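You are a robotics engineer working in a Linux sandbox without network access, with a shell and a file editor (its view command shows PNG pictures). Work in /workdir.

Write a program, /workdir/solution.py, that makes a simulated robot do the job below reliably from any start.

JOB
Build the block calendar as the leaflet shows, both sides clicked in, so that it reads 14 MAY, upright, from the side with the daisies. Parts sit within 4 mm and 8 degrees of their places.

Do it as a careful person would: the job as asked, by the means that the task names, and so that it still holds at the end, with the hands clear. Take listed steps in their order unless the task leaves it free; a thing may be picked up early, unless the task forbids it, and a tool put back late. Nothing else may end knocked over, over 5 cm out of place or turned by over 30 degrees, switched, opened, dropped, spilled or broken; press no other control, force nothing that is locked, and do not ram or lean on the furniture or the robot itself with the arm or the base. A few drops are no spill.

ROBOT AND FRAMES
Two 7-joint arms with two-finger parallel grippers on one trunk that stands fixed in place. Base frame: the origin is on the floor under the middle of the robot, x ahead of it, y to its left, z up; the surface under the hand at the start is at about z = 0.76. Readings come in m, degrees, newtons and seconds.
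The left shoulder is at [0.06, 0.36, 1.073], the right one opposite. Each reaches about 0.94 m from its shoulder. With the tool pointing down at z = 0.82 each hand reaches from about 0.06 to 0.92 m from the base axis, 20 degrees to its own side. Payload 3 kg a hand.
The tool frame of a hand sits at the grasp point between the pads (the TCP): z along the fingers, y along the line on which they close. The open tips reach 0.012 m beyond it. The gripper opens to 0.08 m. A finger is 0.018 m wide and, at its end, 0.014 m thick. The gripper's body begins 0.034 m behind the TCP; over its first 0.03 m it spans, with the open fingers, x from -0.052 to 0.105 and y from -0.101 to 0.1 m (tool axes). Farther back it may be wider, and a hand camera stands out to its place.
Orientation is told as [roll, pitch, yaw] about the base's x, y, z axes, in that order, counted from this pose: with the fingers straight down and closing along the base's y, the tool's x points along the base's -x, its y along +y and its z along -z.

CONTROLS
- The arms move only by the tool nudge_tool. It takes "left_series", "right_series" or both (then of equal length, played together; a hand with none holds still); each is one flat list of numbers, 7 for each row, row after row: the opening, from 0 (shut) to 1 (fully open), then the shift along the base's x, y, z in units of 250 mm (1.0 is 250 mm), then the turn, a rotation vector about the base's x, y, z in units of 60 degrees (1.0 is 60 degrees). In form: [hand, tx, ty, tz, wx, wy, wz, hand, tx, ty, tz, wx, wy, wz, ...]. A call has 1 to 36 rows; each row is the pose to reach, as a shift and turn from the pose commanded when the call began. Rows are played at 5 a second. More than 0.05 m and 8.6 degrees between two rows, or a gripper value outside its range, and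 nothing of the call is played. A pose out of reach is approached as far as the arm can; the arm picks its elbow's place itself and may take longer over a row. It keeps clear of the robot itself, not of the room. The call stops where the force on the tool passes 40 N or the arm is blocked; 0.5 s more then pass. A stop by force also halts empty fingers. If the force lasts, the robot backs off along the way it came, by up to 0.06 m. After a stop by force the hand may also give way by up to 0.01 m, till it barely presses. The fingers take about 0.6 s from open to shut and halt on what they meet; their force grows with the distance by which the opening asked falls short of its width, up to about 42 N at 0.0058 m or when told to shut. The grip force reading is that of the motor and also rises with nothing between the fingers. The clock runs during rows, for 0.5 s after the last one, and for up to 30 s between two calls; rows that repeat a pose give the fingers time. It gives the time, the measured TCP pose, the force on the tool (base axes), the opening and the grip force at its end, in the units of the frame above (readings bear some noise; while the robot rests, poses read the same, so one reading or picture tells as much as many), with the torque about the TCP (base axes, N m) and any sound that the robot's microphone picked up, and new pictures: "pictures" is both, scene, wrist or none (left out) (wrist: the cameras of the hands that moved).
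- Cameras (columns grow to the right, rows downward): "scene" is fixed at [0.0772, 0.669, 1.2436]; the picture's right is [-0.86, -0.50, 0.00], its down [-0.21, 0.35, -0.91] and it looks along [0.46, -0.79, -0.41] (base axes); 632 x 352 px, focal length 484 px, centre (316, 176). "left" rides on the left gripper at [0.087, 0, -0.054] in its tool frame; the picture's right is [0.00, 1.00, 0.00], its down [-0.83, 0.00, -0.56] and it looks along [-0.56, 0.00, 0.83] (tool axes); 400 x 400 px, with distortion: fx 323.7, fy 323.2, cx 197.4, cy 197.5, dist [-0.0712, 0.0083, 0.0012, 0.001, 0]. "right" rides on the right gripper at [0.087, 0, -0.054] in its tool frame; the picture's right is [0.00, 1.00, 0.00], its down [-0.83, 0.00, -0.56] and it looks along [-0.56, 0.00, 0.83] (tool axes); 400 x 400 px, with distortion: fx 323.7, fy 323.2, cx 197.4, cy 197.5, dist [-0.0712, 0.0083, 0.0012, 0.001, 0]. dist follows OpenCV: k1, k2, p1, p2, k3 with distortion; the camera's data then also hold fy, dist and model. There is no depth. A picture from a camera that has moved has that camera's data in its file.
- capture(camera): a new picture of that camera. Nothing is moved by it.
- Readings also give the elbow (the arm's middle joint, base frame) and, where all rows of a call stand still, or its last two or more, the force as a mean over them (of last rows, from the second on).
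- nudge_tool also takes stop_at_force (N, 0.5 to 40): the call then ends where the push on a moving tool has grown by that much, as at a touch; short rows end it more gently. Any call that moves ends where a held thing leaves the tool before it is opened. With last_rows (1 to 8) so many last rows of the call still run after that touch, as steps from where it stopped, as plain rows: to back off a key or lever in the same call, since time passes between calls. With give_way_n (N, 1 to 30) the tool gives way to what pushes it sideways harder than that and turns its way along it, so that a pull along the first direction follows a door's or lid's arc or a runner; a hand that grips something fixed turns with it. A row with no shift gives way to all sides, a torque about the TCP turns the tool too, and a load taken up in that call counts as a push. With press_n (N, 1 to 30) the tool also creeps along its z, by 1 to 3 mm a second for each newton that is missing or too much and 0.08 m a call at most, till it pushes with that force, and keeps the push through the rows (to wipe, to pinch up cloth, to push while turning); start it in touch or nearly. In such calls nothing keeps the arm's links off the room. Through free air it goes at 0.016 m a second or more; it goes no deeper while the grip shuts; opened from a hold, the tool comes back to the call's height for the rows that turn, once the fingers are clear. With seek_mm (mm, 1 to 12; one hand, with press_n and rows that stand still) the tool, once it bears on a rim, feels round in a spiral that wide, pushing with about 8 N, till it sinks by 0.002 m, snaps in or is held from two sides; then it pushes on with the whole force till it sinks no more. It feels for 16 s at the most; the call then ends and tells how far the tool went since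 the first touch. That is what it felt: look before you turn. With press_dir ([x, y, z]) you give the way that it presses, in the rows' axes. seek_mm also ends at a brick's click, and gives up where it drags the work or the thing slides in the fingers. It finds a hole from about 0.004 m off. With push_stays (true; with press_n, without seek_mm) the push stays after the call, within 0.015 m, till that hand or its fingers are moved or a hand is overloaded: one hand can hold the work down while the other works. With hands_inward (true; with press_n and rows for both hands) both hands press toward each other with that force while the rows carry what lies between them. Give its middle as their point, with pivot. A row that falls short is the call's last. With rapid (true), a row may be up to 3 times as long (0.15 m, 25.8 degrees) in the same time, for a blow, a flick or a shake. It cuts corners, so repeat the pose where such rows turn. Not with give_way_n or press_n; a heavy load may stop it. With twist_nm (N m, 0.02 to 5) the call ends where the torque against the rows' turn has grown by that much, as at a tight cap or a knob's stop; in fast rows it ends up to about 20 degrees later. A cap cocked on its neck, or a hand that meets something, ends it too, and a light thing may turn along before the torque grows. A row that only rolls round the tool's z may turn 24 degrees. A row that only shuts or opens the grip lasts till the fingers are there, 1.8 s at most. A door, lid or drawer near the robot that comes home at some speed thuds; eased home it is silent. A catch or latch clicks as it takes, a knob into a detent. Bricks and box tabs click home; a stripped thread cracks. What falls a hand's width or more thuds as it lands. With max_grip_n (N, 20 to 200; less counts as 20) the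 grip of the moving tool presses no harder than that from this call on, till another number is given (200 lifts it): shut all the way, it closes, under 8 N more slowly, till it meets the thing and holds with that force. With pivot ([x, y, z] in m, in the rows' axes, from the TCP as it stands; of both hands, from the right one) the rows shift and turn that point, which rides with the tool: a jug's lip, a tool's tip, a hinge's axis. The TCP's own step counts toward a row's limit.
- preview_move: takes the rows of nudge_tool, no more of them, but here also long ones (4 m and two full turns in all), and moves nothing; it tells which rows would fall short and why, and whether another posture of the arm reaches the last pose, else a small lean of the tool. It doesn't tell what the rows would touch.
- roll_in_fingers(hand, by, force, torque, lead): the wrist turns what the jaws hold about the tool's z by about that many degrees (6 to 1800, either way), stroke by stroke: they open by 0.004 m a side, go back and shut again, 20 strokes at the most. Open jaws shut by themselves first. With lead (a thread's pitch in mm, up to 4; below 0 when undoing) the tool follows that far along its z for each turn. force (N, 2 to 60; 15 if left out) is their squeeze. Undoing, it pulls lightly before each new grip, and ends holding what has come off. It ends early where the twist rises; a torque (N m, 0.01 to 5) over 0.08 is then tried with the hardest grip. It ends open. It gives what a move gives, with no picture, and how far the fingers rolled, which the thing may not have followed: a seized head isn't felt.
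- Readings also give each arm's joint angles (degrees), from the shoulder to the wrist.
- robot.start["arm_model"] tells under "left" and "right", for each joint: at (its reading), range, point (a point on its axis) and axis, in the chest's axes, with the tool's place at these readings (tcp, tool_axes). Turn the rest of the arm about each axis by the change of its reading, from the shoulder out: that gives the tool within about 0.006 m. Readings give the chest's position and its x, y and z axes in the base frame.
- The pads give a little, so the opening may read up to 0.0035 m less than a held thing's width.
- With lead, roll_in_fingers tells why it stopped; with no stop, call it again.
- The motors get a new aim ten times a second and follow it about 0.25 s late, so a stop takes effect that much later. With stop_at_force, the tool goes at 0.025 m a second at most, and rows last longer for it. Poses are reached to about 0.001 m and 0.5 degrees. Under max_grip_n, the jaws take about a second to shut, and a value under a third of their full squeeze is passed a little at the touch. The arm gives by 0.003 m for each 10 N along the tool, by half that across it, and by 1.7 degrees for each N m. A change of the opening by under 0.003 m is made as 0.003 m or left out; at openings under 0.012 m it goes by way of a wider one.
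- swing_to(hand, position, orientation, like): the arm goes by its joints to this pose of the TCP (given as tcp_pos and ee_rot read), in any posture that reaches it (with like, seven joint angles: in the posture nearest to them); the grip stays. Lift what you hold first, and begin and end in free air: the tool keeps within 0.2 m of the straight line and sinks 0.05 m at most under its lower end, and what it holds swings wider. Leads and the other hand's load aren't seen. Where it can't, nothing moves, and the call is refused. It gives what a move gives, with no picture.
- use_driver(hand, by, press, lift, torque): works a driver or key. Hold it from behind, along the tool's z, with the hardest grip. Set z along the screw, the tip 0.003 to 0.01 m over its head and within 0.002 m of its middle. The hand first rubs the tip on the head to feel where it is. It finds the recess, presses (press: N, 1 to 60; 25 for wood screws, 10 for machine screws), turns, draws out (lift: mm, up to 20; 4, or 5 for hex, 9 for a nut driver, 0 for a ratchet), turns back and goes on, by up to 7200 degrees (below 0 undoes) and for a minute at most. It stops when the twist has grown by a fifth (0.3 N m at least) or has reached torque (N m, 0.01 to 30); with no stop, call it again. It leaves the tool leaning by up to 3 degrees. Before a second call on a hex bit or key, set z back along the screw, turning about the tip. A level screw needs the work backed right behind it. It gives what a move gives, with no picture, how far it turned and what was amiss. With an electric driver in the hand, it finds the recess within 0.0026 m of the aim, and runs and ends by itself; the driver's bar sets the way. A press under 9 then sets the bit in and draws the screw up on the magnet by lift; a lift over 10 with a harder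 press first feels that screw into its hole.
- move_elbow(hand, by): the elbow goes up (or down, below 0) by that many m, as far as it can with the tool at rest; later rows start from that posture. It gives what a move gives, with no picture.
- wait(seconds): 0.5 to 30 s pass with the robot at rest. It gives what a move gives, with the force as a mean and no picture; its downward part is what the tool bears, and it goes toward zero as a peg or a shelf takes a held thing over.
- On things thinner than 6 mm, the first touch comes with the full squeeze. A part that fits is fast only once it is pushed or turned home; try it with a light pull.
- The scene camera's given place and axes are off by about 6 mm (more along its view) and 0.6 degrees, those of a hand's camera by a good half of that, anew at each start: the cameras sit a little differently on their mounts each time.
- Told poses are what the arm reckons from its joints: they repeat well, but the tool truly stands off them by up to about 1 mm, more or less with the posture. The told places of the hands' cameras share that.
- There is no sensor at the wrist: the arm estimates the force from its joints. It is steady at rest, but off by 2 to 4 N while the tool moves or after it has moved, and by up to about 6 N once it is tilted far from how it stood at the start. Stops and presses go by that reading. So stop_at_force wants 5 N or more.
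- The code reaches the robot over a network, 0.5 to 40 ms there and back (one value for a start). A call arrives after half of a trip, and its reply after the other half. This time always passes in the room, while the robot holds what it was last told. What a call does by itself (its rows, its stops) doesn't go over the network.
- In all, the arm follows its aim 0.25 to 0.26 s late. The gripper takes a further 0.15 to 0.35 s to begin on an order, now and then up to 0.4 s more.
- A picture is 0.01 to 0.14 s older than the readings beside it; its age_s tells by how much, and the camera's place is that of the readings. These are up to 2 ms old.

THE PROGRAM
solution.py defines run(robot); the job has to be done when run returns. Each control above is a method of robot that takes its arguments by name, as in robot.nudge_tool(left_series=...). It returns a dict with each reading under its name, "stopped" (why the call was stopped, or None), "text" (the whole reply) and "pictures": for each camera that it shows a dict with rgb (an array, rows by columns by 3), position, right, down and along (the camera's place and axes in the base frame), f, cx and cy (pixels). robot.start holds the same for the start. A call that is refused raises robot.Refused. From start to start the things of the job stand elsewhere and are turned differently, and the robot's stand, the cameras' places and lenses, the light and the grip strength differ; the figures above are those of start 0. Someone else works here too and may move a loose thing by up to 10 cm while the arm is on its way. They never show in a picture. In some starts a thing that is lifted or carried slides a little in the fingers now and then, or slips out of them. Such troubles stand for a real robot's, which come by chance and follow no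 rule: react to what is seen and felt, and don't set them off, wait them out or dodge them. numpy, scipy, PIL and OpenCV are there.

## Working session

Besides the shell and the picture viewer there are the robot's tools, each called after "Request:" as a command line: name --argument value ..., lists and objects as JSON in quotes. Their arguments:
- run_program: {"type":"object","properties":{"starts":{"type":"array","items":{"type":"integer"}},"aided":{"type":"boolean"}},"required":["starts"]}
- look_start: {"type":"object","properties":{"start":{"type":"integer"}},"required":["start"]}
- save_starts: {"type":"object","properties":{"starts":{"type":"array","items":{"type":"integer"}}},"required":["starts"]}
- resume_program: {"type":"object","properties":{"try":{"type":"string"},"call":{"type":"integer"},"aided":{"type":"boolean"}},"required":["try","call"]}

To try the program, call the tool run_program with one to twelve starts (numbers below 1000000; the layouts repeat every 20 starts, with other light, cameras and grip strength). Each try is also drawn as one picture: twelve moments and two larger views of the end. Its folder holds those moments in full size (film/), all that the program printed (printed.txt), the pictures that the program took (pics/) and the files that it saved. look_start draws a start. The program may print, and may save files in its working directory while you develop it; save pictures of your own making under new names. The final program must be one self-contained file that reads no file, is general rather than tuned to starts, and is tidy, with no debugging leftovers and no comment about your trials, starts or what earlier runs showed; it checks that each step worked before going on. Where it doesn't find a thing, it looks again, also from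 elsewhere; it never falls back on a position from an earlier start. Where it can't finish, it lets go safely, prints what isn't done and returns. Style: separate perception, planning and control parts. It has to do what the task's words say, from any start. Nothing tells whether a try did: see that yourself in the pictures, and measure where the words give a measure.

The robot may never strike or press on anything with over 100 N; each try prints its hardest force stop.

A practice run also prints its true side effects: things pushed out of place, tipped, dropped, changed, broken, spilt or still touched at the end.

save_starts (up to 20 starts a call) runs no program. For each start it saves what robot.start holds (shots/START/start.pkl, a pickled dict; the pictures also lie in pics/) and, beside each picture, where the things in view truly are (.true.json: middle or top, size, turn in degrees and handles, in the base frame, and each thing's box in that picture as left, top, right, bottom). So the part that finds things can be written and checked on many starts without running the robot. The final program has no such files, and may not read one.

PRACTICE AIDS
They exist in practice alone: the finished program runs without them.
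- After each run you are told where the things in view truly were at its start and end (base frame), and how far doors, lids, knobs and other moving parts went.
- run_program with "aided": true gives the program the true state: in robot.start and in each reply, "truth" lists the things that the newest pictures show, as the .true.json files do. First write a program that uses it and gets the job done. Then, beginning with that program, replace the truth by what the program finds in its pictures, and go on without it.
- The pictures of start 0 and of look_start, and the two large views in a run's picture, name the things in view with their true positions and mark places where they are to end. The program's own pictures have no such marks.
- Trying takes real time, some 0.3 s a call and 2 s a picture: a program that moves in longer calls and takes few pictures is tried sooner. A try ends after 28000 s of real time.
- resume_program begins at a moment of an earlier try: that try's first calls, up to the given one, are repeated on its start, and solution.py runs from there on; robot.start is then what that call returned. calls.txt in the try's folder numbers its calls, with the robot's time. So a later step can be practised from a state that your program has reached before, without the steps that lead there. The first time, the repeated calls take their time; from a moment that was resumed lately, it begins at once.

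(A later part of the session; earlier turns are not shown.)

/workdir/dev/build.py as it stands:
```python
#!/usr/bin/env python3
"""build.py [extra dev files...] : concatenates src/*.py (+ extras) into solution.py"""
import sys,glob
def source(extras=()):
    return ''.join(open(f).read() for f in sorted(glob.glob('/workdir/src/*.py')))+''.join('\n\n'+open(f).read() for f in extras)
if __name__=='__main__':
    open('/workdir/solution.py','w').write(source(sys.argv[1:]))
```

Request:
run_program --starts '[220,223,224,225,227,228,232,233,234,235,237,239]' --aided true

```text
start 220: the program ran to its end; ended at 716 s after 354 calls; force stops 0; side effects: none; picture: runs/055_start220/film.png
truly, at the start (base frame, m): green month bar middle [0.471, -0.348, 0.772], turned -19.0 degrees; orange month bar middle [0.647, -0.184, 0.772], turned -85.0 degrees; yellow month bar middle [0.639, 0.007, 0.772], turned -84.0 degrees; pink date cube middle [0.485, 0.022, 0.785], turned 163.0 degrees; blue date cube middle [0.589, 0.283, 0.783], turned 50.0 degrees; calendar roof middle [0.462, -0.202, 0.771], turned 108.0 degrees; calendar side middle [0.615, 0.183, 0.809], turned -90.0 degrees; calendar side middle [0.615, 0.137, 0.809], turned -90.0 degrees; long marker cap middle [0.771, 0.282, 0.775], turned 83.0 degrees; lilac crystal pen middle [0.805, 0.298, 0.774], turned 85.0 degrees; lemon print bag clip lever middle [0.778, 0.382, 0.781], turned to -0.0 degrees (shut 0.0, open 20.0); white pencil middle [0.825, 0.287, 0.774], turned 83.0 degrees; lemon print bag clip middle [0.78, 0.383, 0.775], turned -69.0 degrees; teal highlighter middle [0.829, 0.329, 0.776], turned 82.0 degrees; black twin marker middle [0.836, 0.274, 0.775], turned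 83.0 degrees; grey floral bag clip lever middle [0.77, 0.418, 0.781], turned to -0.0 degrees (shut 0.0, open 20.0)
truly, at the end (base frame, m): yellow month bar middle [0.594, -0.039, 0.788], turned -94.0 degrees; pink date cube middle [0.608, -0.021, 0.813], turned -95.0 degrees; blue date cube middle [0.604, -0.06, 0.813], turned -94.0 degrees; calendar roof middle [0.605, -0.04, 0.842], turned 86.0 degrees; calendar side middle [0.609, 0.002, 0.811], turned -94.0 degrees; calendar side middle [0.603, -0.083, 0.811], turned -94.0 degrees; box lid middle [0.77, -0.41, 0.857], turned -90.0 degrees; gift box middle [0.77, -0.41, 0.808], turned -90.0 degrees
truly, parts that move: lemon print bag clip lever turns from 0 (shut) to 20 (open) degrees: -0 at the start, -0 to -0 on the way, -0 at the end; grey floral bag clip lever turns from 0 (shut) to 20 (open) degrees: -0 at the start, -0 to -0 on the way, -0 at the end; top right drawer cabinet drawer slides from 0 (shut) to 315 (open) mm: 0 at the start, 0 to 0 on the way, 0 at the end; second right drawer cabinet drawer slides from 0 (shut) to 315 (open) mm: 0 at the start, 0 to 0 on the way, 0 at the end; embosser lever turns from -22 (shut) to 2 (open) degrees: -22 at the start, -22 to -22 on the way, -22 at the end; correction tape takeup reel turns from 0 (shut) to 360 (open) degrees: -0 at the start, -0 to -0 on the way, -0 at the end
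[353] The calendar is built and reads 14 MAY.

start 223: the program ran to its end; ended at 708 s after 361 calls; force stops 0; side effects: none; picture: runs/055_start223/film.png
truly, at the start (base frame, m): green month bar middle [0.73, -0.102, 0.772], turned 60.0 degrees; orange month bar middle [0.69, -0.005, 0.772], turned -53.0 degrees; yellow month bar middle [0.545, -0.083, 0.772], turned -56.0 degrees; pink date cube middle [0.657, 0.208, 0.785], turned 41.0 degrees; blue date cube middle [0.655, 0.392, 0.785], turned 167.0 degrees; calendar roof middle [0.57, 0.06, 0.771], turned -90.0 degrees; calendar side middle [0.715, 0.333, 0.809], turned -90.0 degrees; calendar side middle [0.715, 0.287, 0.809], turned -90.0 degrees; box lid middle [0.87, -0.26, 0.857], turned -90.0 degrees; gift box middle [0.87, -0.26, 0.808], turned -90.0 degrees; blue card offcut middle [0.91, -0.121, 0.76], turned -28.0 degrees; teal work board middle [0.645, 0.11, 0.77], turned -90.0 degrees; calendar plinth middle [0.677, 0.11, 0.78], turned -90.0 degrees; calendar leaflet middle [0.876, 0.109, 0.893], turned -90.0 degrees
truly, at the end (base frame, m): yellow month bar middle [0.675, 0.108, 0.788], turned -89.0 degrees; pink date cube middle [0.686, 0.128, 0.813], turned -88.0 degrees; blue date cube middle [0.688, 0.089, 0.813], turned -89.0 degrees; calendar roof middle [0.687, 0.109, 0.842], turned -89.0 degrees; calendar side middle [0.686, 0.151, 0.811], turned -88.0 degrees; calendar side middle [0.688, 0.066, 0.811], turned -89.0 degrees
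truly, parts that move: lemon print bag clip lever turns from 0 (shut) to 20 (open) degrees: -0 at the start, -0 to -0 on the way, -0 at the end; label maker print key slides from 0 (shut) to 2 (open) mm: -0 at the start, -0 to -0 on the way, -0 at the end; top right drawer cabinet drawer slides from 0 (shut) to 315 (open) mm: 0 at the start, 0 to 0 on the way, 0 at the end; embosser lever turns from -22 (shut) to 2 (open) degrees: -22 at the start, -22 to -22 on the way, -22 at the end; grey floral bag clip lever turns from 0 (shut) to 20 (open) degrees: -0 at the start, -0 to -0 on the way, -0 at the end; crystal pen top turns from 0 (shut) to 180 (open) degrees: -0 at the start, -0 to -0 on the way, -0 at the end; biscuit clip lever turns from 0 (shut) to 16 (open) degrees: -0 at the start, -0 to -0 on the way, -0 at the end; second right drawer cabinet drawer slides from 0 (shut) to 315 (open) mm: 0 at the start, 0 to 0 on the way, 0 at the end
[360] The calendar is built and reads 14 MAY.

start 224: the program ran to its end; ended at 847 s after 408 calls; force stops 0; side effects: none; picture: runs/055_start224/film.png
truly, at the start (base frame, m): green month bar middle [0.584, -0.325, 0.772], turned -84.0 degrees; orange month bar middle [0.587, -0.207, 0.772], turned -85.0 degrees; yellow month bar middle [0.728, -0.276, 0.772], turned 50.0 degrees; pink date cube middle [0.697, 0.14, 0.785], turned 149.0 degrees; blue date cube middle [0.604, 0.252, 0.785], turned -42.0 degrees; calendar roof middle [0.62, -0.09, 0.771], turned -90.0 degrees; calendar side middle [0.765, 0.183, 0.809], turned -90.0 degrees; calendar side middle [0.765, 0.137, 0.809], turned -90.0 degrees; teal work board middle [0.695, -0.04, 0.77], turned -90.0 degrees; calendar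 plinth middle [0.727, -0.04, 0.78], turned -90.0 degrees; box lid middle [0.92, -0.41, 0.857], turned -90.0 degrees; calendar leaflet middle [0.926, -0.041, 0.893], turned -90.0 degrees; gift box middle [0.92, -0.41, 0.808], turned -90.0 degrees; lilac crystal pen middle [0.955, 0.298, 0.774], turned 85.0 degrees; lemon print bag clip lever middle [0.928, 0.382, 0.781], turned to -0.0 degrees (shut 0.0, open 20.0); white pencil middle [0.975, 0.286, 0.774], turned 83.0 degrees
truly, at the end (base frame, m): yellow month bar middle [0.726, -0.042, 0.788], turned -88.0 degrees; pink date cube middle [0.738, -0.022, 0.813], turned -88.0 degrees; blue date cube middle [0.74, -0.061, 0.813], turned -88.0 degrees; calendar roof middle [0.738, -0.042, 0.842], turned -89.0 degrees; calendar side middle [0.74, -0.084, 0.811], turned 92.0 degrees; calendar side middle [0.737, 0.001, 0.811], turned -88.0 degrees
truly, parts that move: lemon print bag clip lever turns from 0 (shut) to 20 (open) degrees: -0 at the start, -0 to -0 on the way, -0 at the end; top right drawer cabinet drawer slides from 0 (shut) to 315 (open) mm: 0 at the start, 0 to 0 on the way, 0 at the end; embosser lever turns from -22 (shut) to 2 (open) degrees: -22 at the start, -22 to -22 on the way, -22 at the end; grey floral bag clip lever turns from 0 (shut) to 20 (open) degrees: -0 at the start, -0 to -0 on the way, -0 at the end; crystal pen top turns from 0 (shut) to 180 (open) degrees: -0 at the start, -0 to -0 on the way, -0 at the end; second right drawer cabinet drawer slides from 0 (shut) to 315 (open) mm: 0 at the start, 0 to 0 on the way, 0 at the end; label maker print key slides from 0 (shut) to 2 (open) mm: -0 at the start, -0 to -0 on the way, -0 at the end
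[407] The calendar is built and reads 14 MAY.

start 225: the program ran to its end; ended at 555 s after 277 calls; force stops 0; side effects: none; picture: runs/055_start225/film.png
truly, at the start (base frame, m): green month bar middle [0.683, -0.141, 0.772], turned 38.0 degrees; orange month bar middle [0.615, -0.052, 0.772], turned -32.0 degrees; yellow month bar middle [0.695, -0.055, 0.772], turned 60.0 degrees; pink date cube middle [0.647, 0.417, 0.785], turned -12.0 degrees; blue date cube middle [0.659, 0.284, 0.785], turned -15.0 degrees; calendar roof middle [0.59, 0.075, 0.771], turned -88.0 degrees; calendar side middle [0.765, 0.333, 0.809], turned -90.0 degrees; calendar side middle [0.765, 0.287, 0.809], turned -90.0 degrees; box lid middle [0.92, -0.26, 0.857], turned -90.0 degrees; calendar plinth middle [0.727, 0.11, 0.78], turned -90.0 degrees; gift box middle [0.92, -0.26, 0.808], turned -90.0 degrees; teal work board middle [0.695, 0.11, 0.77], turned -90.0 degrees; calendar leaflet middle [0.926, 0.109, 0.893], turned -90.0 degrees; blue card offcut middle [0.96, -0.12, 0.76], turned -28.0 degrees
truly, at the end (base frame, m): yellow month bar middle [0.728, 0.109, 0.788], turned -90.0 degrees; pink date cube middle [0.74, 0.128, 0.813], turned -90.0 degrees; blue date cube middle [0.74, 0.09, 0.813], turned -90.0 degrees; calendar roof middle [0.741, 0.109, 0.842], turned -89.0 degrees; calendar side middle [0.74, 0.152, 0.811], turned -90.0 degrees; calendar side middle [0.74, 0.066, 0.811], turned -90.0 degrees
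truly, parts that move: lemon print bag clip lever turns from 0 (shut) to 20 (open) degrees: -0 at the start, -0 to -0 on the way, -0 at the end; top right drawer cabinet drawer slides from 0 (shut) to 315 (open) mm: 0 at the start, 0 to 0 on the way, 0 at the end; second right drawer cabinet drawer slides from 0 (shut) to 315 (open) mm: 0 at the start, 0 to 0 on the way, 0 at the end; embosser lever turns from -22 (shut) to 2 (open) degrees: -22 at the start, -22 to -22 on the way, -22 at the end; label maker print key slides from 0 (shut) to 2 (open) mm: -0 at the start, -0 to -0 on the way, -0 at the end; third right drawer cabinet drawer slides from 0 (shut) to 315 (open) mm: 0 at the start, 0 to 0 on the way, 0 at the end; biscuit clip lever turns from 0 (shut) to 16 (open) degrees: -0 at the start, -0 to -0 on the way, -0 at the end
[276] The calendar is built and reads 14 MAY.

start 227: the program ran to its end; ended at 1448 s after 549 calls; force stops 0; side effects: none; picture: runs/055_start227/film.png
truly, at the start (base frame, m): green month bar middle [0.634, 0.042, 0.772], turned -47.0 degrees; orange month bar middle [0.766, -0.2, 0.772], turned -177.0 degrees; yellow month bar middle [0.661, -0.303, 0.772], turned 75.0 degrees; pink date cube middle [0.637, 0.12, 0.785], turned 136.0 degrees; blue date cube middle [0.681, 0.243, 0.785], turned -177.0 degrees; calendar roof middle [0.641, -0.18, 0.771], turned 59.0 degrees; calendar side middle [0.765, 0.183, 0.809], turned -90.0 degrees; calendar side middle [0.765, 0.137, 0.809], turned -90.0 degrees; teal work board middle [0.695, -0.04, 0.77], turned -90.0 degrees; calendar plinth middle [0.727, -0.04, 0.78], turned -90.0 degrees
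truly, at the end (base frame, m): green month bar middle [0.634, 0.042, 0.772], turned -47.0 degrees; orange month bar middle [0.766, -0.2, 0.772], turned -177.0 degrees; yellow month bar middle [0.661, -0.303, 0.772], turned 75.0 degrees; pink date cube middle [0.637, 0.12, 0.785], turned 136.0 degrees; blue date cube middle [0.681, 0.243, 0.785], turned -177.0 degrees; calendar roof middle [0.641, -0.18, 0.771], turned 59.0 degrees; calendar side middle [0.765, 0.187, 0.809], turned -90.0 degrees; calendar side middle [0.766, 0.168, 0.817], turned -88.0 degrees
truly, parts that move: lemon print bag clip lever turns from 0 (shut) to 20 (open) degrees: -0 at the start, -0 to -0 on the way, -0 at the end; label maker print key slides from 0 (shut) to 2 (open) mm: -0 at the start, -0 to -0 on the way, -0 at the end; label maker space key slides from 0 (shut) to 2 (open) mm: -0 at the start, -0 to -0 on the way, -0 at the end; top right drawer cabinet drawer slides from 0 (shut) to 315 (open) mm: 0 at the start, 0 to 0 on the way, 0 at the end; grey floral bag clip lever turns from 0 (shut) to 20 (open) degrees: -0 at the start, -0 to -0 on the way, -0 at the end; crystal pen top turns from 0 (shut) to 180 (open) degrees: -0 at the start, -0 to -0 on the way, -0 at the end; tie-dye memo pad cover turns from 0 (shut) to 190 (open) degrees: -0 at the start, -0 to -0 on the way, -0 at the end; biscuit clip lever turns from 0 (shut) to 16 (open) degrees: -0 at the start, -0 to -0 on the way, -0 at the end
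[548] Not finished, as the right side isn't seen well enough. Not in place: right side, left side, green bar, orange bar, yellow bar, pink cube, blue cube, roof.

start 228: the program ran to its end; ended at 713 s after 361 calls; force stops 0; side effects: none; picture: runs/055_start228/film.png
truly, at the start (base frame, m): green month bar middle [0.652, -0.359, 0.772], turned 111.0 degrees; orange month bar middle [0.788, -0.332, 0.772], turned 110.0 degrees; yellow month bar middle [0.724, -0.333, 0.772], turned -56.0 degrees; pink date cube middle [0.801, -0.221, 0.785], turned 139.0 degrees; blue date cube middle [0.742, 0.212, 0.785], turned 90.0 degrees; calendar roof middle [0.672, -0.105, 0.771], turned 97.0 degrees; calendar side middle [0.815, 0.133, 0.809], turned -90.0 degrees; calendar side middle [0.815, 0.087, 0.809], turned -90.0 degrees; teal work board middle [0.745, -0.09, 0.77], turned -90.0 degrees; calendar plinth middle [0.777, -0.09, 0.78], turned -90.0 degrees
truly, at the end (base frame, m): yellow month bar middle [0.773, -0.096, 0.788], turned -89.0 degrees; pink date cube middle [0.785, -0.076, 0.813], turned -89.0 degrees; blue date cube middle [0.785, -0.115, 0.813], turned -88.0 degrees; calendar roof middle [0.786, -0.096, 0.842], turned 91.0 degrees; calendar side middle [0.785, -0.053, 0.811], turned -89.0 degrees; calendar side middle [0.786, -0.138, 0.811], turned -89.0 degrees
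truly, parts that move: lemon print bag clip lever turns from 0 (shut) to 20 (open) degrees: -0 at the start, -0 to -0 on the way, -0 at the end; label maker print key slides from 0 (shut) to 2 (open) mm: -0 at the start, -0 to -0 on the way, -0 at the end; label maker space key slides from 0 (shut) to 2 (open) mm: -0 at the start, -0 to -0 on the way, -0 at the end; top right drawer cabinet drawer slides from 0 (shut) to 315 (open) mm: 0 at the start, 0 to 0 on the way, 0 at the end; embosser lever turns from -22 (shut) to 2 (open) degrees: -22 at the start, -22 to -22 on the way, -22 at the end; grey floral bag clip lever turns from 0 (shut) to 20 (open) degrees: -0 at the start, -0 to -0 on the way, -0 at the end; crystal pen top turns from 0 (shut) to 180 (open) degrees: -0 at the start, -0 to -0 on the way, -0 at the end
[360] The calendar is built and reads 14 MAY.

start 232: the program ran to its end; ended at 578 s after 287 calls; force stops 0; side effects: none; picture: runs/055_start232/film.png
truly, at the start (base frame, m): green month bar middle [0.795, -0.183, 0.766], turned -88.0 degrees; orange month bar middle [0.56, 0.129, 0.772], turned 113.0 degrees; yellow month bar middle [0.668, -0.03, 0.772], turned -42.0 degrees; pink date cube middle [0.608, 0.367, 0.785], turned -92.0 degrees; blue date cube middle [0.703, 0.205, 0.785], turned -111.0 degrees; calendar roof middle [0.579, -0.19, 0.771], turned 98.0 degrees; calendar side middle [0.715, 0.333, 0.809], turned -90.0 degrees; calendar side middle [0.715, 0.287, 0.809], turned -90.0 degrees; box lid middle [0.87, -0.26, 0.857], turned -90.0 degrees; gift box middle [0.87, -0.26, 0.808], turned -90.0 degrees; teal work board middle [0.645, 0.11, 0.77], turned -90.0 degrees; calendar plinth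 middle [0.677, 0.11, 0.78], turned -90.0 degrees; blue card offcut middle [0.91, -0.121, 0.76], turned -28.0 degrees; calendar leaflet middle [0.876, 0.109, 0.893], turned -90.0 degrees
truly, at the end (base frame, m): orange month bar middle [0.689, 0.113, 0.788], turned 89.0 degrees; yellow month bar middle [0.676, 0.113, 0.788], turned -91.0 degrees; pink date cube middle [0.689, 0.133, 0.813], turned -91.0 degrees; blue date cube middle [0.688, 0.094, 0.813], turned -91.0 degrees; calendar roof middle [0.688, 0.114, 0.842], turned 89.0 degrees; calendar side middle [0.689, 0.156, 0.811], turned -91.0 degrees; calendar side middle [0.687, 0.07, 0.811], turned -91.0 degrees
truly, parts that move: lemon print bag clip lever turns from 0 (shut) to 20 (open) degrees: -0 at the start, -0 to -0 on the way, -0 at the end; top right drawer cabinet drawer slides from 0 (shut) to 315 (open) mm: 0 at the start, 0 to 0 on the way, 0 at the end; second right drawer cabinet drawer slides from 0 (shut) to 315 (open) mm: 0 at the start, 0 to 0 on the way, 0 at the end; embosser lever turns from -22 (shut) to 2 (open) degrees: -22 at the start, -22 to -22 on the way, -22 at the end
[286] The calendar is built and reads 14 MAY.

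start 233: the program ran to its end; ended at 520 s after 261 calls; force stops 0; side effects: none; picture: runs/055_start233/film.png
truly, at the start (base frame, m): green month bar middle [0.63, -0.26, 0.772], turned -105.0 degrees; orange month bar middle [0.668, -0.004, 0.772], turned -13.0 degrees; yellow month bar middle [0.779, -0.228, 0.772], turned 21.0 degrees; pink date cube middle [0.633, 0.068, 0.785], turned -89.0 degrees; blue date cube middle [0.733, 0.149, 0.785], turned -89.0 degrees; calendar roof middle [0.67, -0.09, 0.771], turned -90.0 degrees; calendar side middle [0.815, 0.183, 0.809], turned -90.0 degrees; calendar side middle [0.815, 0.137, 0.809], turned -90.0 degrees; teal work board middle [0.745, -0.04, 0.77], turned -90.0 degrees; calendar plinth middle [0.777, -0.04, 0.78], turned -90.0 degrees
truly, at the end (base frame, m): yellow month bar middle [0.776, -0.042, 0.788], turned -90.0 degrees; pink date cube middle [0.788, -0.023, 0.813], turned -90.0 degrees; blue date cube middle [0.788, -0.062, 0.813], turned -90.0 degrees; calendar roof middle [0.788, -0.042, 0.842], turned -90.0 degrees; calendar side middle [0.788, 0.001, 0.811], turned -90.0 degrees; calendar side middle [0.788, -0.085, 0.811], turned -90.0 degrees
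truly, parts that move: lemon print bag clip lever turns from 0 (shut) to 20 (open) degrees: -0 at the start, -0 to -0 on the way, -0 at the end; top right drawer cabinet drawer slides from 0 (shut) to 315 (open) mm: 0 at the start, 0 to 0 on the way, 0 at the end; embosser lever turns from -22 (shut) to 2 (open) degrees: -22 at the start, -22 to -22 on the way, -22 at the end; grey floral bag clip lever turns from 0 (shut) to 20 (open) degrees: -0 at the start, -0 to -0 on the way, -0 at the end; correction tape supply reel turns from 0 (shut) to 360 (open) degrees: -0 at the start, -0 to -0 on the way, -0 at the end; biscuit clip lever turns from 0 (shut) to 16 (open) degrees: -0 at the start, -0 to -0 on the way, -0 at the end; second right drawer cabinet drawer slides from 0 (shut) to 315 (open) mm: 0 at the start, 0 to 0 on the way, 0 at the end
[260] The calendar is built and reads 14 MAY.

start 234: the program ran to its end; ended at 522 s after 254 calls; force stops 0; side effects: none; picture: runs/055_start234/film.png
truly, at the start (base frame, m): green month bar middle [0.615, -0.264, 0.772], turned 175.0 degrees; orange month bar middle [0.608, -0.145, 0.772], turned 32.0 degrees; yellow month bar middle [0.505, -0.277, 0.772], turned -140.0 degrees; pink date cube middle [0.461, 0.279, 0.785], turned 161.0 degrees; blue date cube middle [0.582, 0.12, 0.785], turned 81.0 degrees; calendar roof middle [0.478, -0.079, 0.771], turned 68.0 degrees; calendar side middle [0.615, 0.233, 0.809], turned -90.0 degrees; calendar side middle [0.615, 0.187, 0.809], turned -90.0 degrees; long marker cap middle [0.771, 0.332, 0.775], turned 83.0 degrees; box lid middle [0.77, -0.36, 0.857], turned -90.0 degrees; lilac crystal pen middle [0.805, 0.348, 0.774],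 turned 85.0 degrees; white pencil middle [0.825, 0.337, 0.774], turned 83.0 degrees; black twin marker middle [0.836, 0.324, 0.775], turned 83.0 degrees; calendar leaflet middle [0.776, 0.009, 0.893], turned -90.0 degrees; lemon print bag clip lever middle [0.777, 0.432, 0.781], turned to -0.0 degrees (shut 0.0, open 20.0); teal highlighter middle [0.829, 0.38, 0.776], turned 82.0 degrees
truly, at the end (base frame, m): orange month bar middle [0.587, 0.01, 0.788], turned 90.0 degrees; yellow month bar middle [0.575, 0.01, 0.788], turned -90.0 degrees; pink date cube middle [0.586, 0.029, 0.813], turned -90.0 degrees; blue date cube middle [0.587, -0.01, 0.813], turned -90.0 degrees; calendar roof middle [0.587, 0.01, 0.842], turned 90.0 degrees; calendar side middle [0.587, 0.053, 0.811], turned -90.0 degrees; calendar side middle [0.587, -0.033, 0.811], turned -90.0 degrees; box lid middle [0.77, -0.36, 0.857], turned -90.0 degrees; grey floral bag clip lever middle [0.77, 0.468, 0.781], turned to -0.0 degrees (shut 0.0, open 20.0)
truly, parts that move: lemon print bag clip lever turns from 0 (shut) to 20 (open) degrees: -0 at the start, -0 to -0 on the way, -0 at the end; top right drawer cabinet drawer slides from 0 (shut) to 315 (open) mm: 0 at the start, 0 to 0 on the way, 0 at the end; embosser lever turns from -22 (shut) to 2 (open) degrees: -22 at the start, -22 to -22 on the way, -22 at the end; grey floral bag clip lever turns from 0 (shut) to 20 (open) degrees: -0 at the start, -0 to -0 on the way, -0 at the end; biscuit clip lever turns from 0 (shut) to 16 (open) degrees: -0 at the start, -0 to -0 on the way, -0 at the end; second right drawer cabinet drawer slides from 0 (shut) to 315 (open) mm: 0 at the start, 0 to 0 on the way, 0 at the end
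[253] The calendar is built and reads 14 MAY.

start 235: the program ran to its end; ended at 595 s after 307 calls; force stops 0; side effects: none; picture: runs/055_start235/film.png
truly, at the start (base frame, m): green month bar middle [0.533, -0.161, 0.772], turned 61.0 degrees; orange month bar middle [0.545, -0.03, 0.772], turned 18.0 degrees; yellow month bar middle [0.418, 0.025, 0.772], turned -93.0 degrees; pink date cube middle [0.562, 0.266, 0.785], turned 90.0 degrees; blue date cube middle [0.475, 0.252, 0.785], turned 122.0 degrees; calendar roof middle [0.47, 0.06, 0.771], turned -90.0 degrees; calendar side middle [0.615, 0.333, 0.809], turned -90.0 degrees; calendar side middle [0.615, 0.287, 0.809], turned -90.0 degrees; box lid middle [0.77, -0.26, 0.857], turned -90.0 degrees; calendar plinth middle [0.577, 0.11, 0.78], turned -90.0 degrees; teal work board middle [0.545, 0.11, 0.77], turned -90.0 degrees; calendar leaflet middle [0.776, 0.109, 0.893], turned -90.0 degrees; gift box middle [0.77, -0.26, 0.808], turned -90.0 degrees; blue card offcut middle [0.81, -0.12, 0.76], turned -28.0 degrees; lilac crystal pen middle [0.805, 0.448, 0.774], turned 85.0 degrees; white pencil middle [0.825, 0.437, 0.774], turned 83.0 degrees
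truly, at the end (base frame, m): yellow month bar middle [0.578, 0.109, 0.788], turned -90.0 degrees; pink date cube middle [0.591, 0.128, 0.813], turned -91.0 degrees; blue date cube middle [0.591, 0.09, 0.813], turned -91.0 degrees; calendar roof middle [0.591, 0.108, 0.842], turned -90.0 degrees; calendar side middle [0.591, 0.152, 0.811], turned -91.0 degrees; calendar side middle [0.59, 0.066, 0.811], turned -91.0 degrees; grey floral bag clip lever middle [0.77, 0.568, 0.781], turned to -0.0 degrees (shut 0.0, open 20.0); lemon print bag clip lever middle [0.778, 0.532, 0.781], turned to -0.0 degrees (shut 0.0, open 20.0); floral pocket mirror middle [0.741, 0.655, 0.765], turned -130.0 degrees
truly, parts that move: lemon print bag clip lever turns from 0 (shut) to 20 (open) degrees: -0 at the start, -0 to -0 on the way, -0 at the end; top right drawer cabinet drawer slides from 0 (shut) to 315 (open) mm: 0 at the start, 0 to 0 on the way, 0 at the end; embosser lever turns from -22 (shut) to 2 (open) degrees: -22 at the start, -22 to -22 on the way, -22 at the end; second right drawer cabinet drawer slides from 0 (shut) to 315 (open) mm: 0 at the start, 0 to 0 on the way, 0 at the end; biscuit clip lever turns from 0 (shut) to 16 (open) degrees: -0 at the start, -0 to -0 on the way, -0 at the end; crystal pen top turns from 0 (shut) to 180 (open) degrees: -0 at the start, -0 to -0 on the way, -0 at the end; third right drawer cabinet drawer slides from 0 (shut) to 315 (open) mm: 0 at the start, 0 to 0 on the way, 0 at the end; grey floral bag clip lever turns from 0 (shut) to 20 (open) degrees: -0 at the start, -0 to -0 on the way, -0 at the end
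[306] The calendar is built and reads 14 MAY.

start 237: the program ran to its end; ended at 546 s after 272 calls; force stops 0; side effects: none; picture: runs/055_start237/film.png
truly, at the start (base frame, m): green month bar middle [0.463, -0.151, 0.772], turned -116.0 degrees; orange month bar middle [0.614, -0.03, 0.772], turned 46.0 degrees; yellow month bar middle [0.612, -0.196, 0.772], turned -162.0 degrees; pink date cube middle [0.442, 0.254, 0.785], turned -12.0 degrees; blue date cube middle [0.462, 0.366, 0.785], turned 40.0 degrees; calendar roof middle [0.47, 0.06, 0.771], turned -90.0 degrees; calendar side middle [0.615, 0.333, 0.809], turned -90.0 degrees; calendar side middle [0.615, 0.287, 0.809], turned -90.0 degrees; calendar plinth middle [0.577, 0.11, 0.78], turned -90.0 degrees; teal work board middle [0.545, 0.11, 0.77], turned -90.0 degrees; box lid middle [0.77, -0.26, 0.857], turned -90.0 degrees; calendar leaflet middle [0.776, 0.109, 0.893], turned -90.0 degrees; long marker cap middle [0.771, 0.432, 0.775], turned 83.0 degrees; gift box middle [0.77, -0.26, 0.808], turned -90.0 degrees; lilac crystal pen middle [0.805, 0.448, 0.774], turned 85.0 degrees; lemon print bag clip lever middle [0.778, 0.532, 0.781], turned to -0.0 degrees (shut 0.0, open 20.0)
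truly, at the end (base frame, m): yellow month bar middle [0.578, 0.109, 0.788], turned -89.0 degrees; pink date cube middle [0.59, 0.129, 0.813], turned -89.0 degrees; blue date cube middle [0.59, 0.09, 0.813], turned -89.0 degrees; calendar roof middle [0.59, 0.11, 0.842], turned -89.0 degrees; calendar side middle [0.589, 0.152, 0.811], turned -89.0 degrees; calendar side middle [0.59, 0.067, 0.811], turned -89.0 degrees
truly, parts that move: lemon print bag clip lever turns from 0 (shut) to 20 (open) degrees: -0 at the start, -0 to -0 on the way, -0 at the end; biscuit clip lever turns from 0 (shut) to 16 (open) degrees: -0 at the start, -0 to -0 on the way, -0 at the end; top right drawer cabinet drawer slides from 0 (shut) to 315 (open) mm: 0 at the start, 0 to 0 on the way, 0 at the end; embosser lever turns from -22 (shut) to 2 (open) degrees: -22 at the start, -22 to -22 on the way, -22 at the end; second right drawer cabinet drawer slides from 0 (shut) to 315 (open) mm: 0 at the start, 0 to 0 on the way, 0 at the end
[271] The calendar is built and reads 14 MAY.

start 239: the program ran to its end; ended at 575 s after 291 calls; force stops 0; side effects: none; picture: runs/055_start239/film.png
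truly, at the start (base frame, m): green month bar middle [0.638, -0.077, 0.772], turned -113.0 degrees; orange month bar middle [0.696, -0.249, 0.772], turned -83.0 degrees; yellow month bar middle [0.568, 0.11, 0.772], turned 10.0 degrees; pink date cube middle [0.543, 0.192, 0.785], turned -83.0 degrees; blue date cube middle [0.697, 0.335, 0.785], turned -55.0 degrees; calendar roof middle [0.57, 0.01, 0.771], turned -90.0 degrees; calendar side middle [0.715, 0.283, 0.809], turned -90.0 degrees; calendar side middle [0.715, 0.237, 0.809], turned -90.0 degrees; calendar plinth middle [0.677, 0.06, 0.78], turned -90.0 degrees; teal work board middle [0.645, 0.06, 0.77], turned -90.0 degrees; box lid middle [0.87, -0.31, 0.857], turned -90.0 degrees; calendar leaflet middle [0.876, 0.059, 0.893], turned -90.0 degrees; gift box middle [0.87, -0.31, 0.808], turned -90.0 degrees; blue card offcut middle [0.91, -0.17, 0.76], turned -28.0 degrees
truly, at the end (base frame, m): yellow month bar middle [0.677, 0.056, 0.788], turned -89.0 degrees; pink date cube middle [0.69, 0.076, 0.813], turned -89.0 degrees; blue date cube middle [0.69, 0.038, 0.813], turned -89.0 degrees; calendar roof middle [0.689, 0.057, 0.842], turned -89.0 degrees; calendar side middle [0.689, 0.1, 0.811], turned -89.0 degrees; calendar side middle [0.69, 0.014, 0.811], turned -89.0 degrees
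truly, parts that move: lemon print bag clip lever turns from 0 (shut) to 20 (open) degrees: -0 at the start, -0 to -0 on the way, -0 at the end; top right drawer cabinet drawer slides from 0 (shut) to 315 (open) mm: 0 at the start, 0 to 0 on the way, 0 at the end; embosser lever turns from -22 (shut) to 2 (open) degrees: -22 at the start, -22 to -22 on the way, -22 at the end; grey floral bag clip lever turns from 0 (shut) to 20 (open) degrees: -0 at the start, -0 to -0 on the way, -0 at the end; second right drawer cabinet drawer slides from 0 (shut) to 315 (open) mm: 0 at the start, 0 to 0 on the way, 0 at the end
[290] The calendar is built and reads 14 MAY.
```

```bash
cd /workdir && python3 dev/build.py && cp -r src /tmp/src_ctx11_c; python3 dev/sum.py '055_*' | cut -c1-420; head -70 runs/055_start227/trace.txt | cut -c1-190
```

```text
055_start234 254 |  yell 0.4/0 pink 1.2/0 blue 0.8/0 cale 0.0/0 | 
055_start233 261 |  yell 0.4/0 pink 0.6/0 blue 0.8/0 cale 0.0/0 | 98 fingers didn't close on green bar; 
055_start237 272 |  yell 0.4/0 pink 0.8/0 blue 0.7/0 cale 0.9/0 | 202 pink cube slip; 228 blue cube isn't where it was; 
055_start225 277 |  yell 0.4/0 pink 0.6/0 blue 0.6/0 cale 1.0/1 | *108 green bar slip; 114 green bar isn't where it was; 
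055_start239 291 |  yell 1.0/0 pink 1.5/0 blue 0.9/0 cale 0.1/0 | *136 orange bar slip x2; 
055_start235 307 |  yell 0.4/0 pink 1.2/-1 blue 1.2/-1 cale 1.4/0 | *62 right side slip; *125 green bar slip; 172 orange bar slip; 
055_start232 287 |  yell 0.4/0 pink 1.1/0 blue 0.8/0 cale 1.1/0 | 104 there is no room for fingers at green bar; 
055_start220 354 |  yell 0.8/0 pink 0.9/-1 blue 0.8/0 cale 1.1/0 | 174 green bar isn't where it was; 187 fingers didn't close on green bar; 200 green bar slip; 
055_start228 361 |  yell 1.0/0 pink 0.8/0 blue 1.0/1 cale 1.5/0 | *120 left side slip; 226 yellow bar slip; 337 roof slip; 
055_start223 361 |  yell 0.4/0 pink 0.9/1 blue 0.9/0 cale 0.9/0 | *226 pink cube slip x2; 294 blue cube slip; 328 roof slip; 
055_start224 408 |  yell 0.4/0 pink 0.9/0 blue 1.4/0 cale 0.3/-1 | 55 right side slip x3; 157 left side had to be slid free; *342 pink cube slip; 
055_start227 549 |  yell 270.6/165 pink 173.7/-134 blue 308.5/-87 cale 183.0/-31 | *59 right side slip; 91 right side isn't seen well enough x12; 548 Not finished, as right side isn't seen well enough. Not in place: right side, left side, green bar, orange bar, yellow bar, pink cube, blue cube, roof; 
[9 11s] search plinth s0.98 c0.83 v1.00 n57 dbt0.00 at [ 0.729 -0.039  0.781]
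[23 36s] calibrate True -2.3 -3.0 -2.0 -0.4 0.2 -0.1
[29 50s] search plinth s0.99 c0.84 v1.00 n56 dbt0.01 at [ 0.722 -0.043  0.781]
[43 76s] calibrate True 1.3 4.6 1.6 0.1 0.1 -0.0
[43 76s] track_calendar s0.99 c0.84 v1.87 n112 d 1.3 -0.0 -0.3 -0.0 -0.0 -0.1
[43 76s] search roof s0.97 c0.92 v0.58 n22 dbt0.03 at [ 0.642 -0.181  0.77 ]
[43 76s] search blue cube s0.86 c0.96 v1.00 n16 dbt0.04 at [0.681 0.242 0.785]
[43 76s] search pink cube s0.93 c0.99 v1.00 n32 dbt0.00 at [0.637 0.119 0.786]
[43 76s] search yellow bar s0.91 c1.00 v1.00 n18 dbt0.00 at [ 0.661 -0.304  0.772]
[43 76s] search orange bar s0.91 c0.83 v1.00 n19 dbt0.00 at [ 0.767 -0.201  0.772]
[43 76s] search green bar s1.00 c1.00 v1.00 n33 dbt0.00 at [0.634 0.042 0.773]
[45 87s] track right side s0.77 c0.94 v1.00 n23 d -1.0 0.3 0.0 0.1 -0.1 -0.1
[45 87s] search right side s0.77 c0.94 v1.00 n23 dbt0.00 at [0.764 0.136 0.808]
[45 87s] sits right side False off -219.8 28.6 -1.7 -0.1 0.1 0.0
[45 87s] TRANSFER right side left w8 [ 0. -0. 27.] [0.764 0.136 0.834] yaw -0 tilt 8 -> [ 0.735 -0.084  0.836] yaw -0 tilt 8 True
[49 102s] track right side s0.94 c0.89 v0.97 n22 d 0.3 -0.7 -0.0 -0.0 0.0 -0.2
[52 108s] feel left False z 0.8344 err 0.3 -0.1 0.1 0.1 0.0 -0.0 F [-1.8, 0.0, 1.4] 
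[54 110s] set_gap left 8.0 35N q [ -8.  53.  33.  84. -40.  47.  39.]
[54 110s] sits right side False off -219.1 28.9 -1.7 -0.1 0.0 -0.2
[59 117s] set_gap left 0.0 27N q [ -5.  49.  36.  81. -37.  54.  41.]
[59 117s] CHAOS dropped right side travel [0.758 0.088 0.901]
[59 117s] >> Trying again: the right side slipped out of the fingers.
[62 119s] track_calendar s1.00 c0.91 v0.49 n30 d -0.6 -0.8 0.2 0.0 0.2 0.1
[62 119s] track right side s0.23 c0.10 v1.00 n29 d 7.0 -3.5 0.1 0.0 0.1 1.4
[64 122s] track right side s0.29 c0.69 v0.39 n5 d -2.3 -2.6 -10.9 -0.0 0.0 -1.1
[66 129s] track right side s0.32 c0.14 v0.55 n13 d -5.6 -4.7 -10.9 0.0 -0.0 0.1
[66 129s] search right side s0.63 c0.82 v0.54 n22 dbt0.32 at [0.754 0.168 0.783]
[66 129s] track right side s0.26 c0.82 v1.00 n53 d -2.4 -1.6 -1.1 -0.7 -15.9 2.4
[66 129s] track right side s0.24 c0.39 v0.57 n18 d -6.1 -5.0 -10.9 0.0 0.0 -1.7
[66 129s] search_tumbled right side s0.26 c0.82 v1.00 n53 dbt0.15 n=2 at [0.775 0.193 0.82 ] tilt 0 d -28.7 20.7 39.5 63.2 73.1 -63.0
[69 140s] track right side s0.17 c0.28 v0.56 n12 d -5.2 0.2 -10.9 0.0 0.0 -2.6
[69 140s] search right side s0.31 c0.75 v0.92 n38 dbt0.00 at [0.765 0.142 0.807]
[69 140s] track right side s0.26 c0.73 v0.90 n83 d 3.5 9.6 -3.9 -30.0 -0.4 0.0
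[69 140s] track right side s0.15 c0.34 v0.57 n31 d -6.0 -0.1 -10.9 0.0 0.0 -1.1
[69 140s] search_tumbled right side s0.26 c0.73 v0.90 n83 dbt0.38 n=3 at [0.833 0.138 0.797] tilt 0 d 29.7 -34.8 16.5 0.1 -90.2 0.2
[70 140s] search right side s0.35 c0.73 v0.92 n40 dbt0.00 at [0.765 0.142 0.807]
[70 140s] search right side s0.35 c0.73 v0.92 n40 dbt0.00 at [0.765 0.142 0.807]
[76 153s] track_calendar s0.83 c0.85 v0.95 n57 d -0.2 0.7 -0.4 0.0 0.0 -0.1
[76 153s] search right side s0.43 c0.65 v0.96 n16 dbt0.11 at [0.837 0.286 0.763]
[76 153s] hunt right side lead [ 0.798 -0.152  0.781]
[79 169s] track_calendar s0.98 c0.80 v0.50 n30 d -0.4 0.4 0.5 -0.1 -0.0 0.2
[79 169s] track right side s0.07 c0.11 v1.00 n25 d -2.3 0.0 -10.9 0.0 0.0 -0.0
[81 173s] search right side s0.71 c0.91 v0.54 n7 dbt0.27 at [0.826 0.183 0.77 ]
[81 173s] search right side s0.71 c0.91 v0.54 n7 dbt0.27 at [0.826 0.183 0.77 ]
[81 173s] hunt right side lead [0.802 0.162 0.781]
[84 185s] track right side s0.32 c0.87 v0.65 n10 d 0.3 8.4 -0.1 -1.7 -1.1 0.9
[86 189s] track right side s0.18 c0.19 v0.53 n11 d -4.4 -2.8 -11.0 0.0 0.0 -2.7
[86 189s] search right side s0.26 c0.75 v0.92 n36 dbt0.00 at [0.765 0.135 0.807]
[86 189s] track right side s0.49 c0.81 v1.00 n56 d -0.1 1.4 0.1 -0.2 0.0 -0.1
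[86 189s] track right side s0.14 c0.43 v0.55 n16 d -4.9 -3.1 -11.0 0.0 0.0 -0.8
[86 189s] search_tumbled right side s0.49 c0.81 v1.00 n56 dbt0.15 n=2 at [0.82  0.122 0.786] tilt 34 d 17.4 -40.3 5.4 -43.4 43.4 -81.8
[89 200s] track right side s0.38 c0.20 v0.58 n9 d -6.0 3.4 -10.9 0.0 -0.0 0.2
[89 200s] search right side s0.49 c0.85 v0.97 n18 dbt0.00 at [0.77  0.138 0.807]
[91 203s] track right side s0.13 c0.01 v0.81 n16 d -0.1 -1.9 -10.9 0.0 0.0 -1.9
[91 203s] >> Trying again: the right side isn't seen well enough.
[93 206s] search right side s0.52 c0.83 v0.97 n15 dbt0.00 at [0.77  0.137 0.807]
[93 206s] track right side s0.34 c0.83 v0.95 n16 d -0.3 1.1 0.0 1.8 -1.4 -0.9
[93 206s] hunt right side lead [0.77  0.137 0.807]
[95 209s] track_calendar s0.84 c0.87 v0.59 n35 d 1.8 -1.3 0.0 0.0 0.0 0.3
[95 209s] track right side s0.43 c0.85 v0.87 n15 d -1.2 6.2 -0.0 1.8 -1.3 -0.2
[95 209s] search right side s0.43 c0.87 v1.00 n12 dbt0.00 at [0.767 0.137 0.807]
[97 212s] track right side s0.15 c0.01 v0.90 n16 d -0.2 -1.4 -10.9 0.0 0.0 0.0
[104 222s] track_calendar s0.93 c0.83 v1.07 n64 d -0.9 0.4 -0.3 -0.0 -0.0 -0.3
[104 222s] track yellow bar s0.94 c0.30 v1.00 n5 d -0.4 -0.1 0.1 0.7 1.3 -0.5
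[104 222s] search yellow bar s0.90 c0.29 v1.00 n4 dbt0.04 at [ 0.655 -0.33   0.772]
[104 222s] track orange bar s0.70 c0.18 v1.00 n13 d 0.6 0.9 -0.1 0.1 0.1 0.2
[104 222s] search orange bar s0.71 c0.46 v1.00 n5 dbt0.18 at [ 0.661 -0.176  0.782]
[104 222s] search right side s0.70 c0.89 v1.00 n6 dbt0.41 at [ 0.661 -0.341  0.783]
[104 222s] hunt right side lead [ 0.784 -0.191  0.781]
[106 237s] track_calendar s0.90 c0.80 v0.36 n21 d -0.3 -0.2 0.2 0.1 0.0 -0.1
```

```bash
cd /workdir && ls && wc -l src/*.py solution.py && python3 dev/build.py && python3 dev/unused.py; awk 'length>100' solution.py | head
```

```text
dev
pics
runs
shots
solution.py
src
start0
    23 src/00_head.py
   223 src/10_geom.py
   297 src/15_parts.py
   397 src/20_percept.py
    50 src/22_mount.py
    72 src/23_marks.py
   226 src/24_find.py
   124 src/30_plan_arm.py
    81 src/32_plan_route.py
   460 src/34_plan_grasp.py
   177 src/40_control.py
   287 src/50_cell.py
   354 src/60_job.py
  2771 solution.py
  5542 total
unused def run
UNDEFINED look_at CLOSE_UP
```

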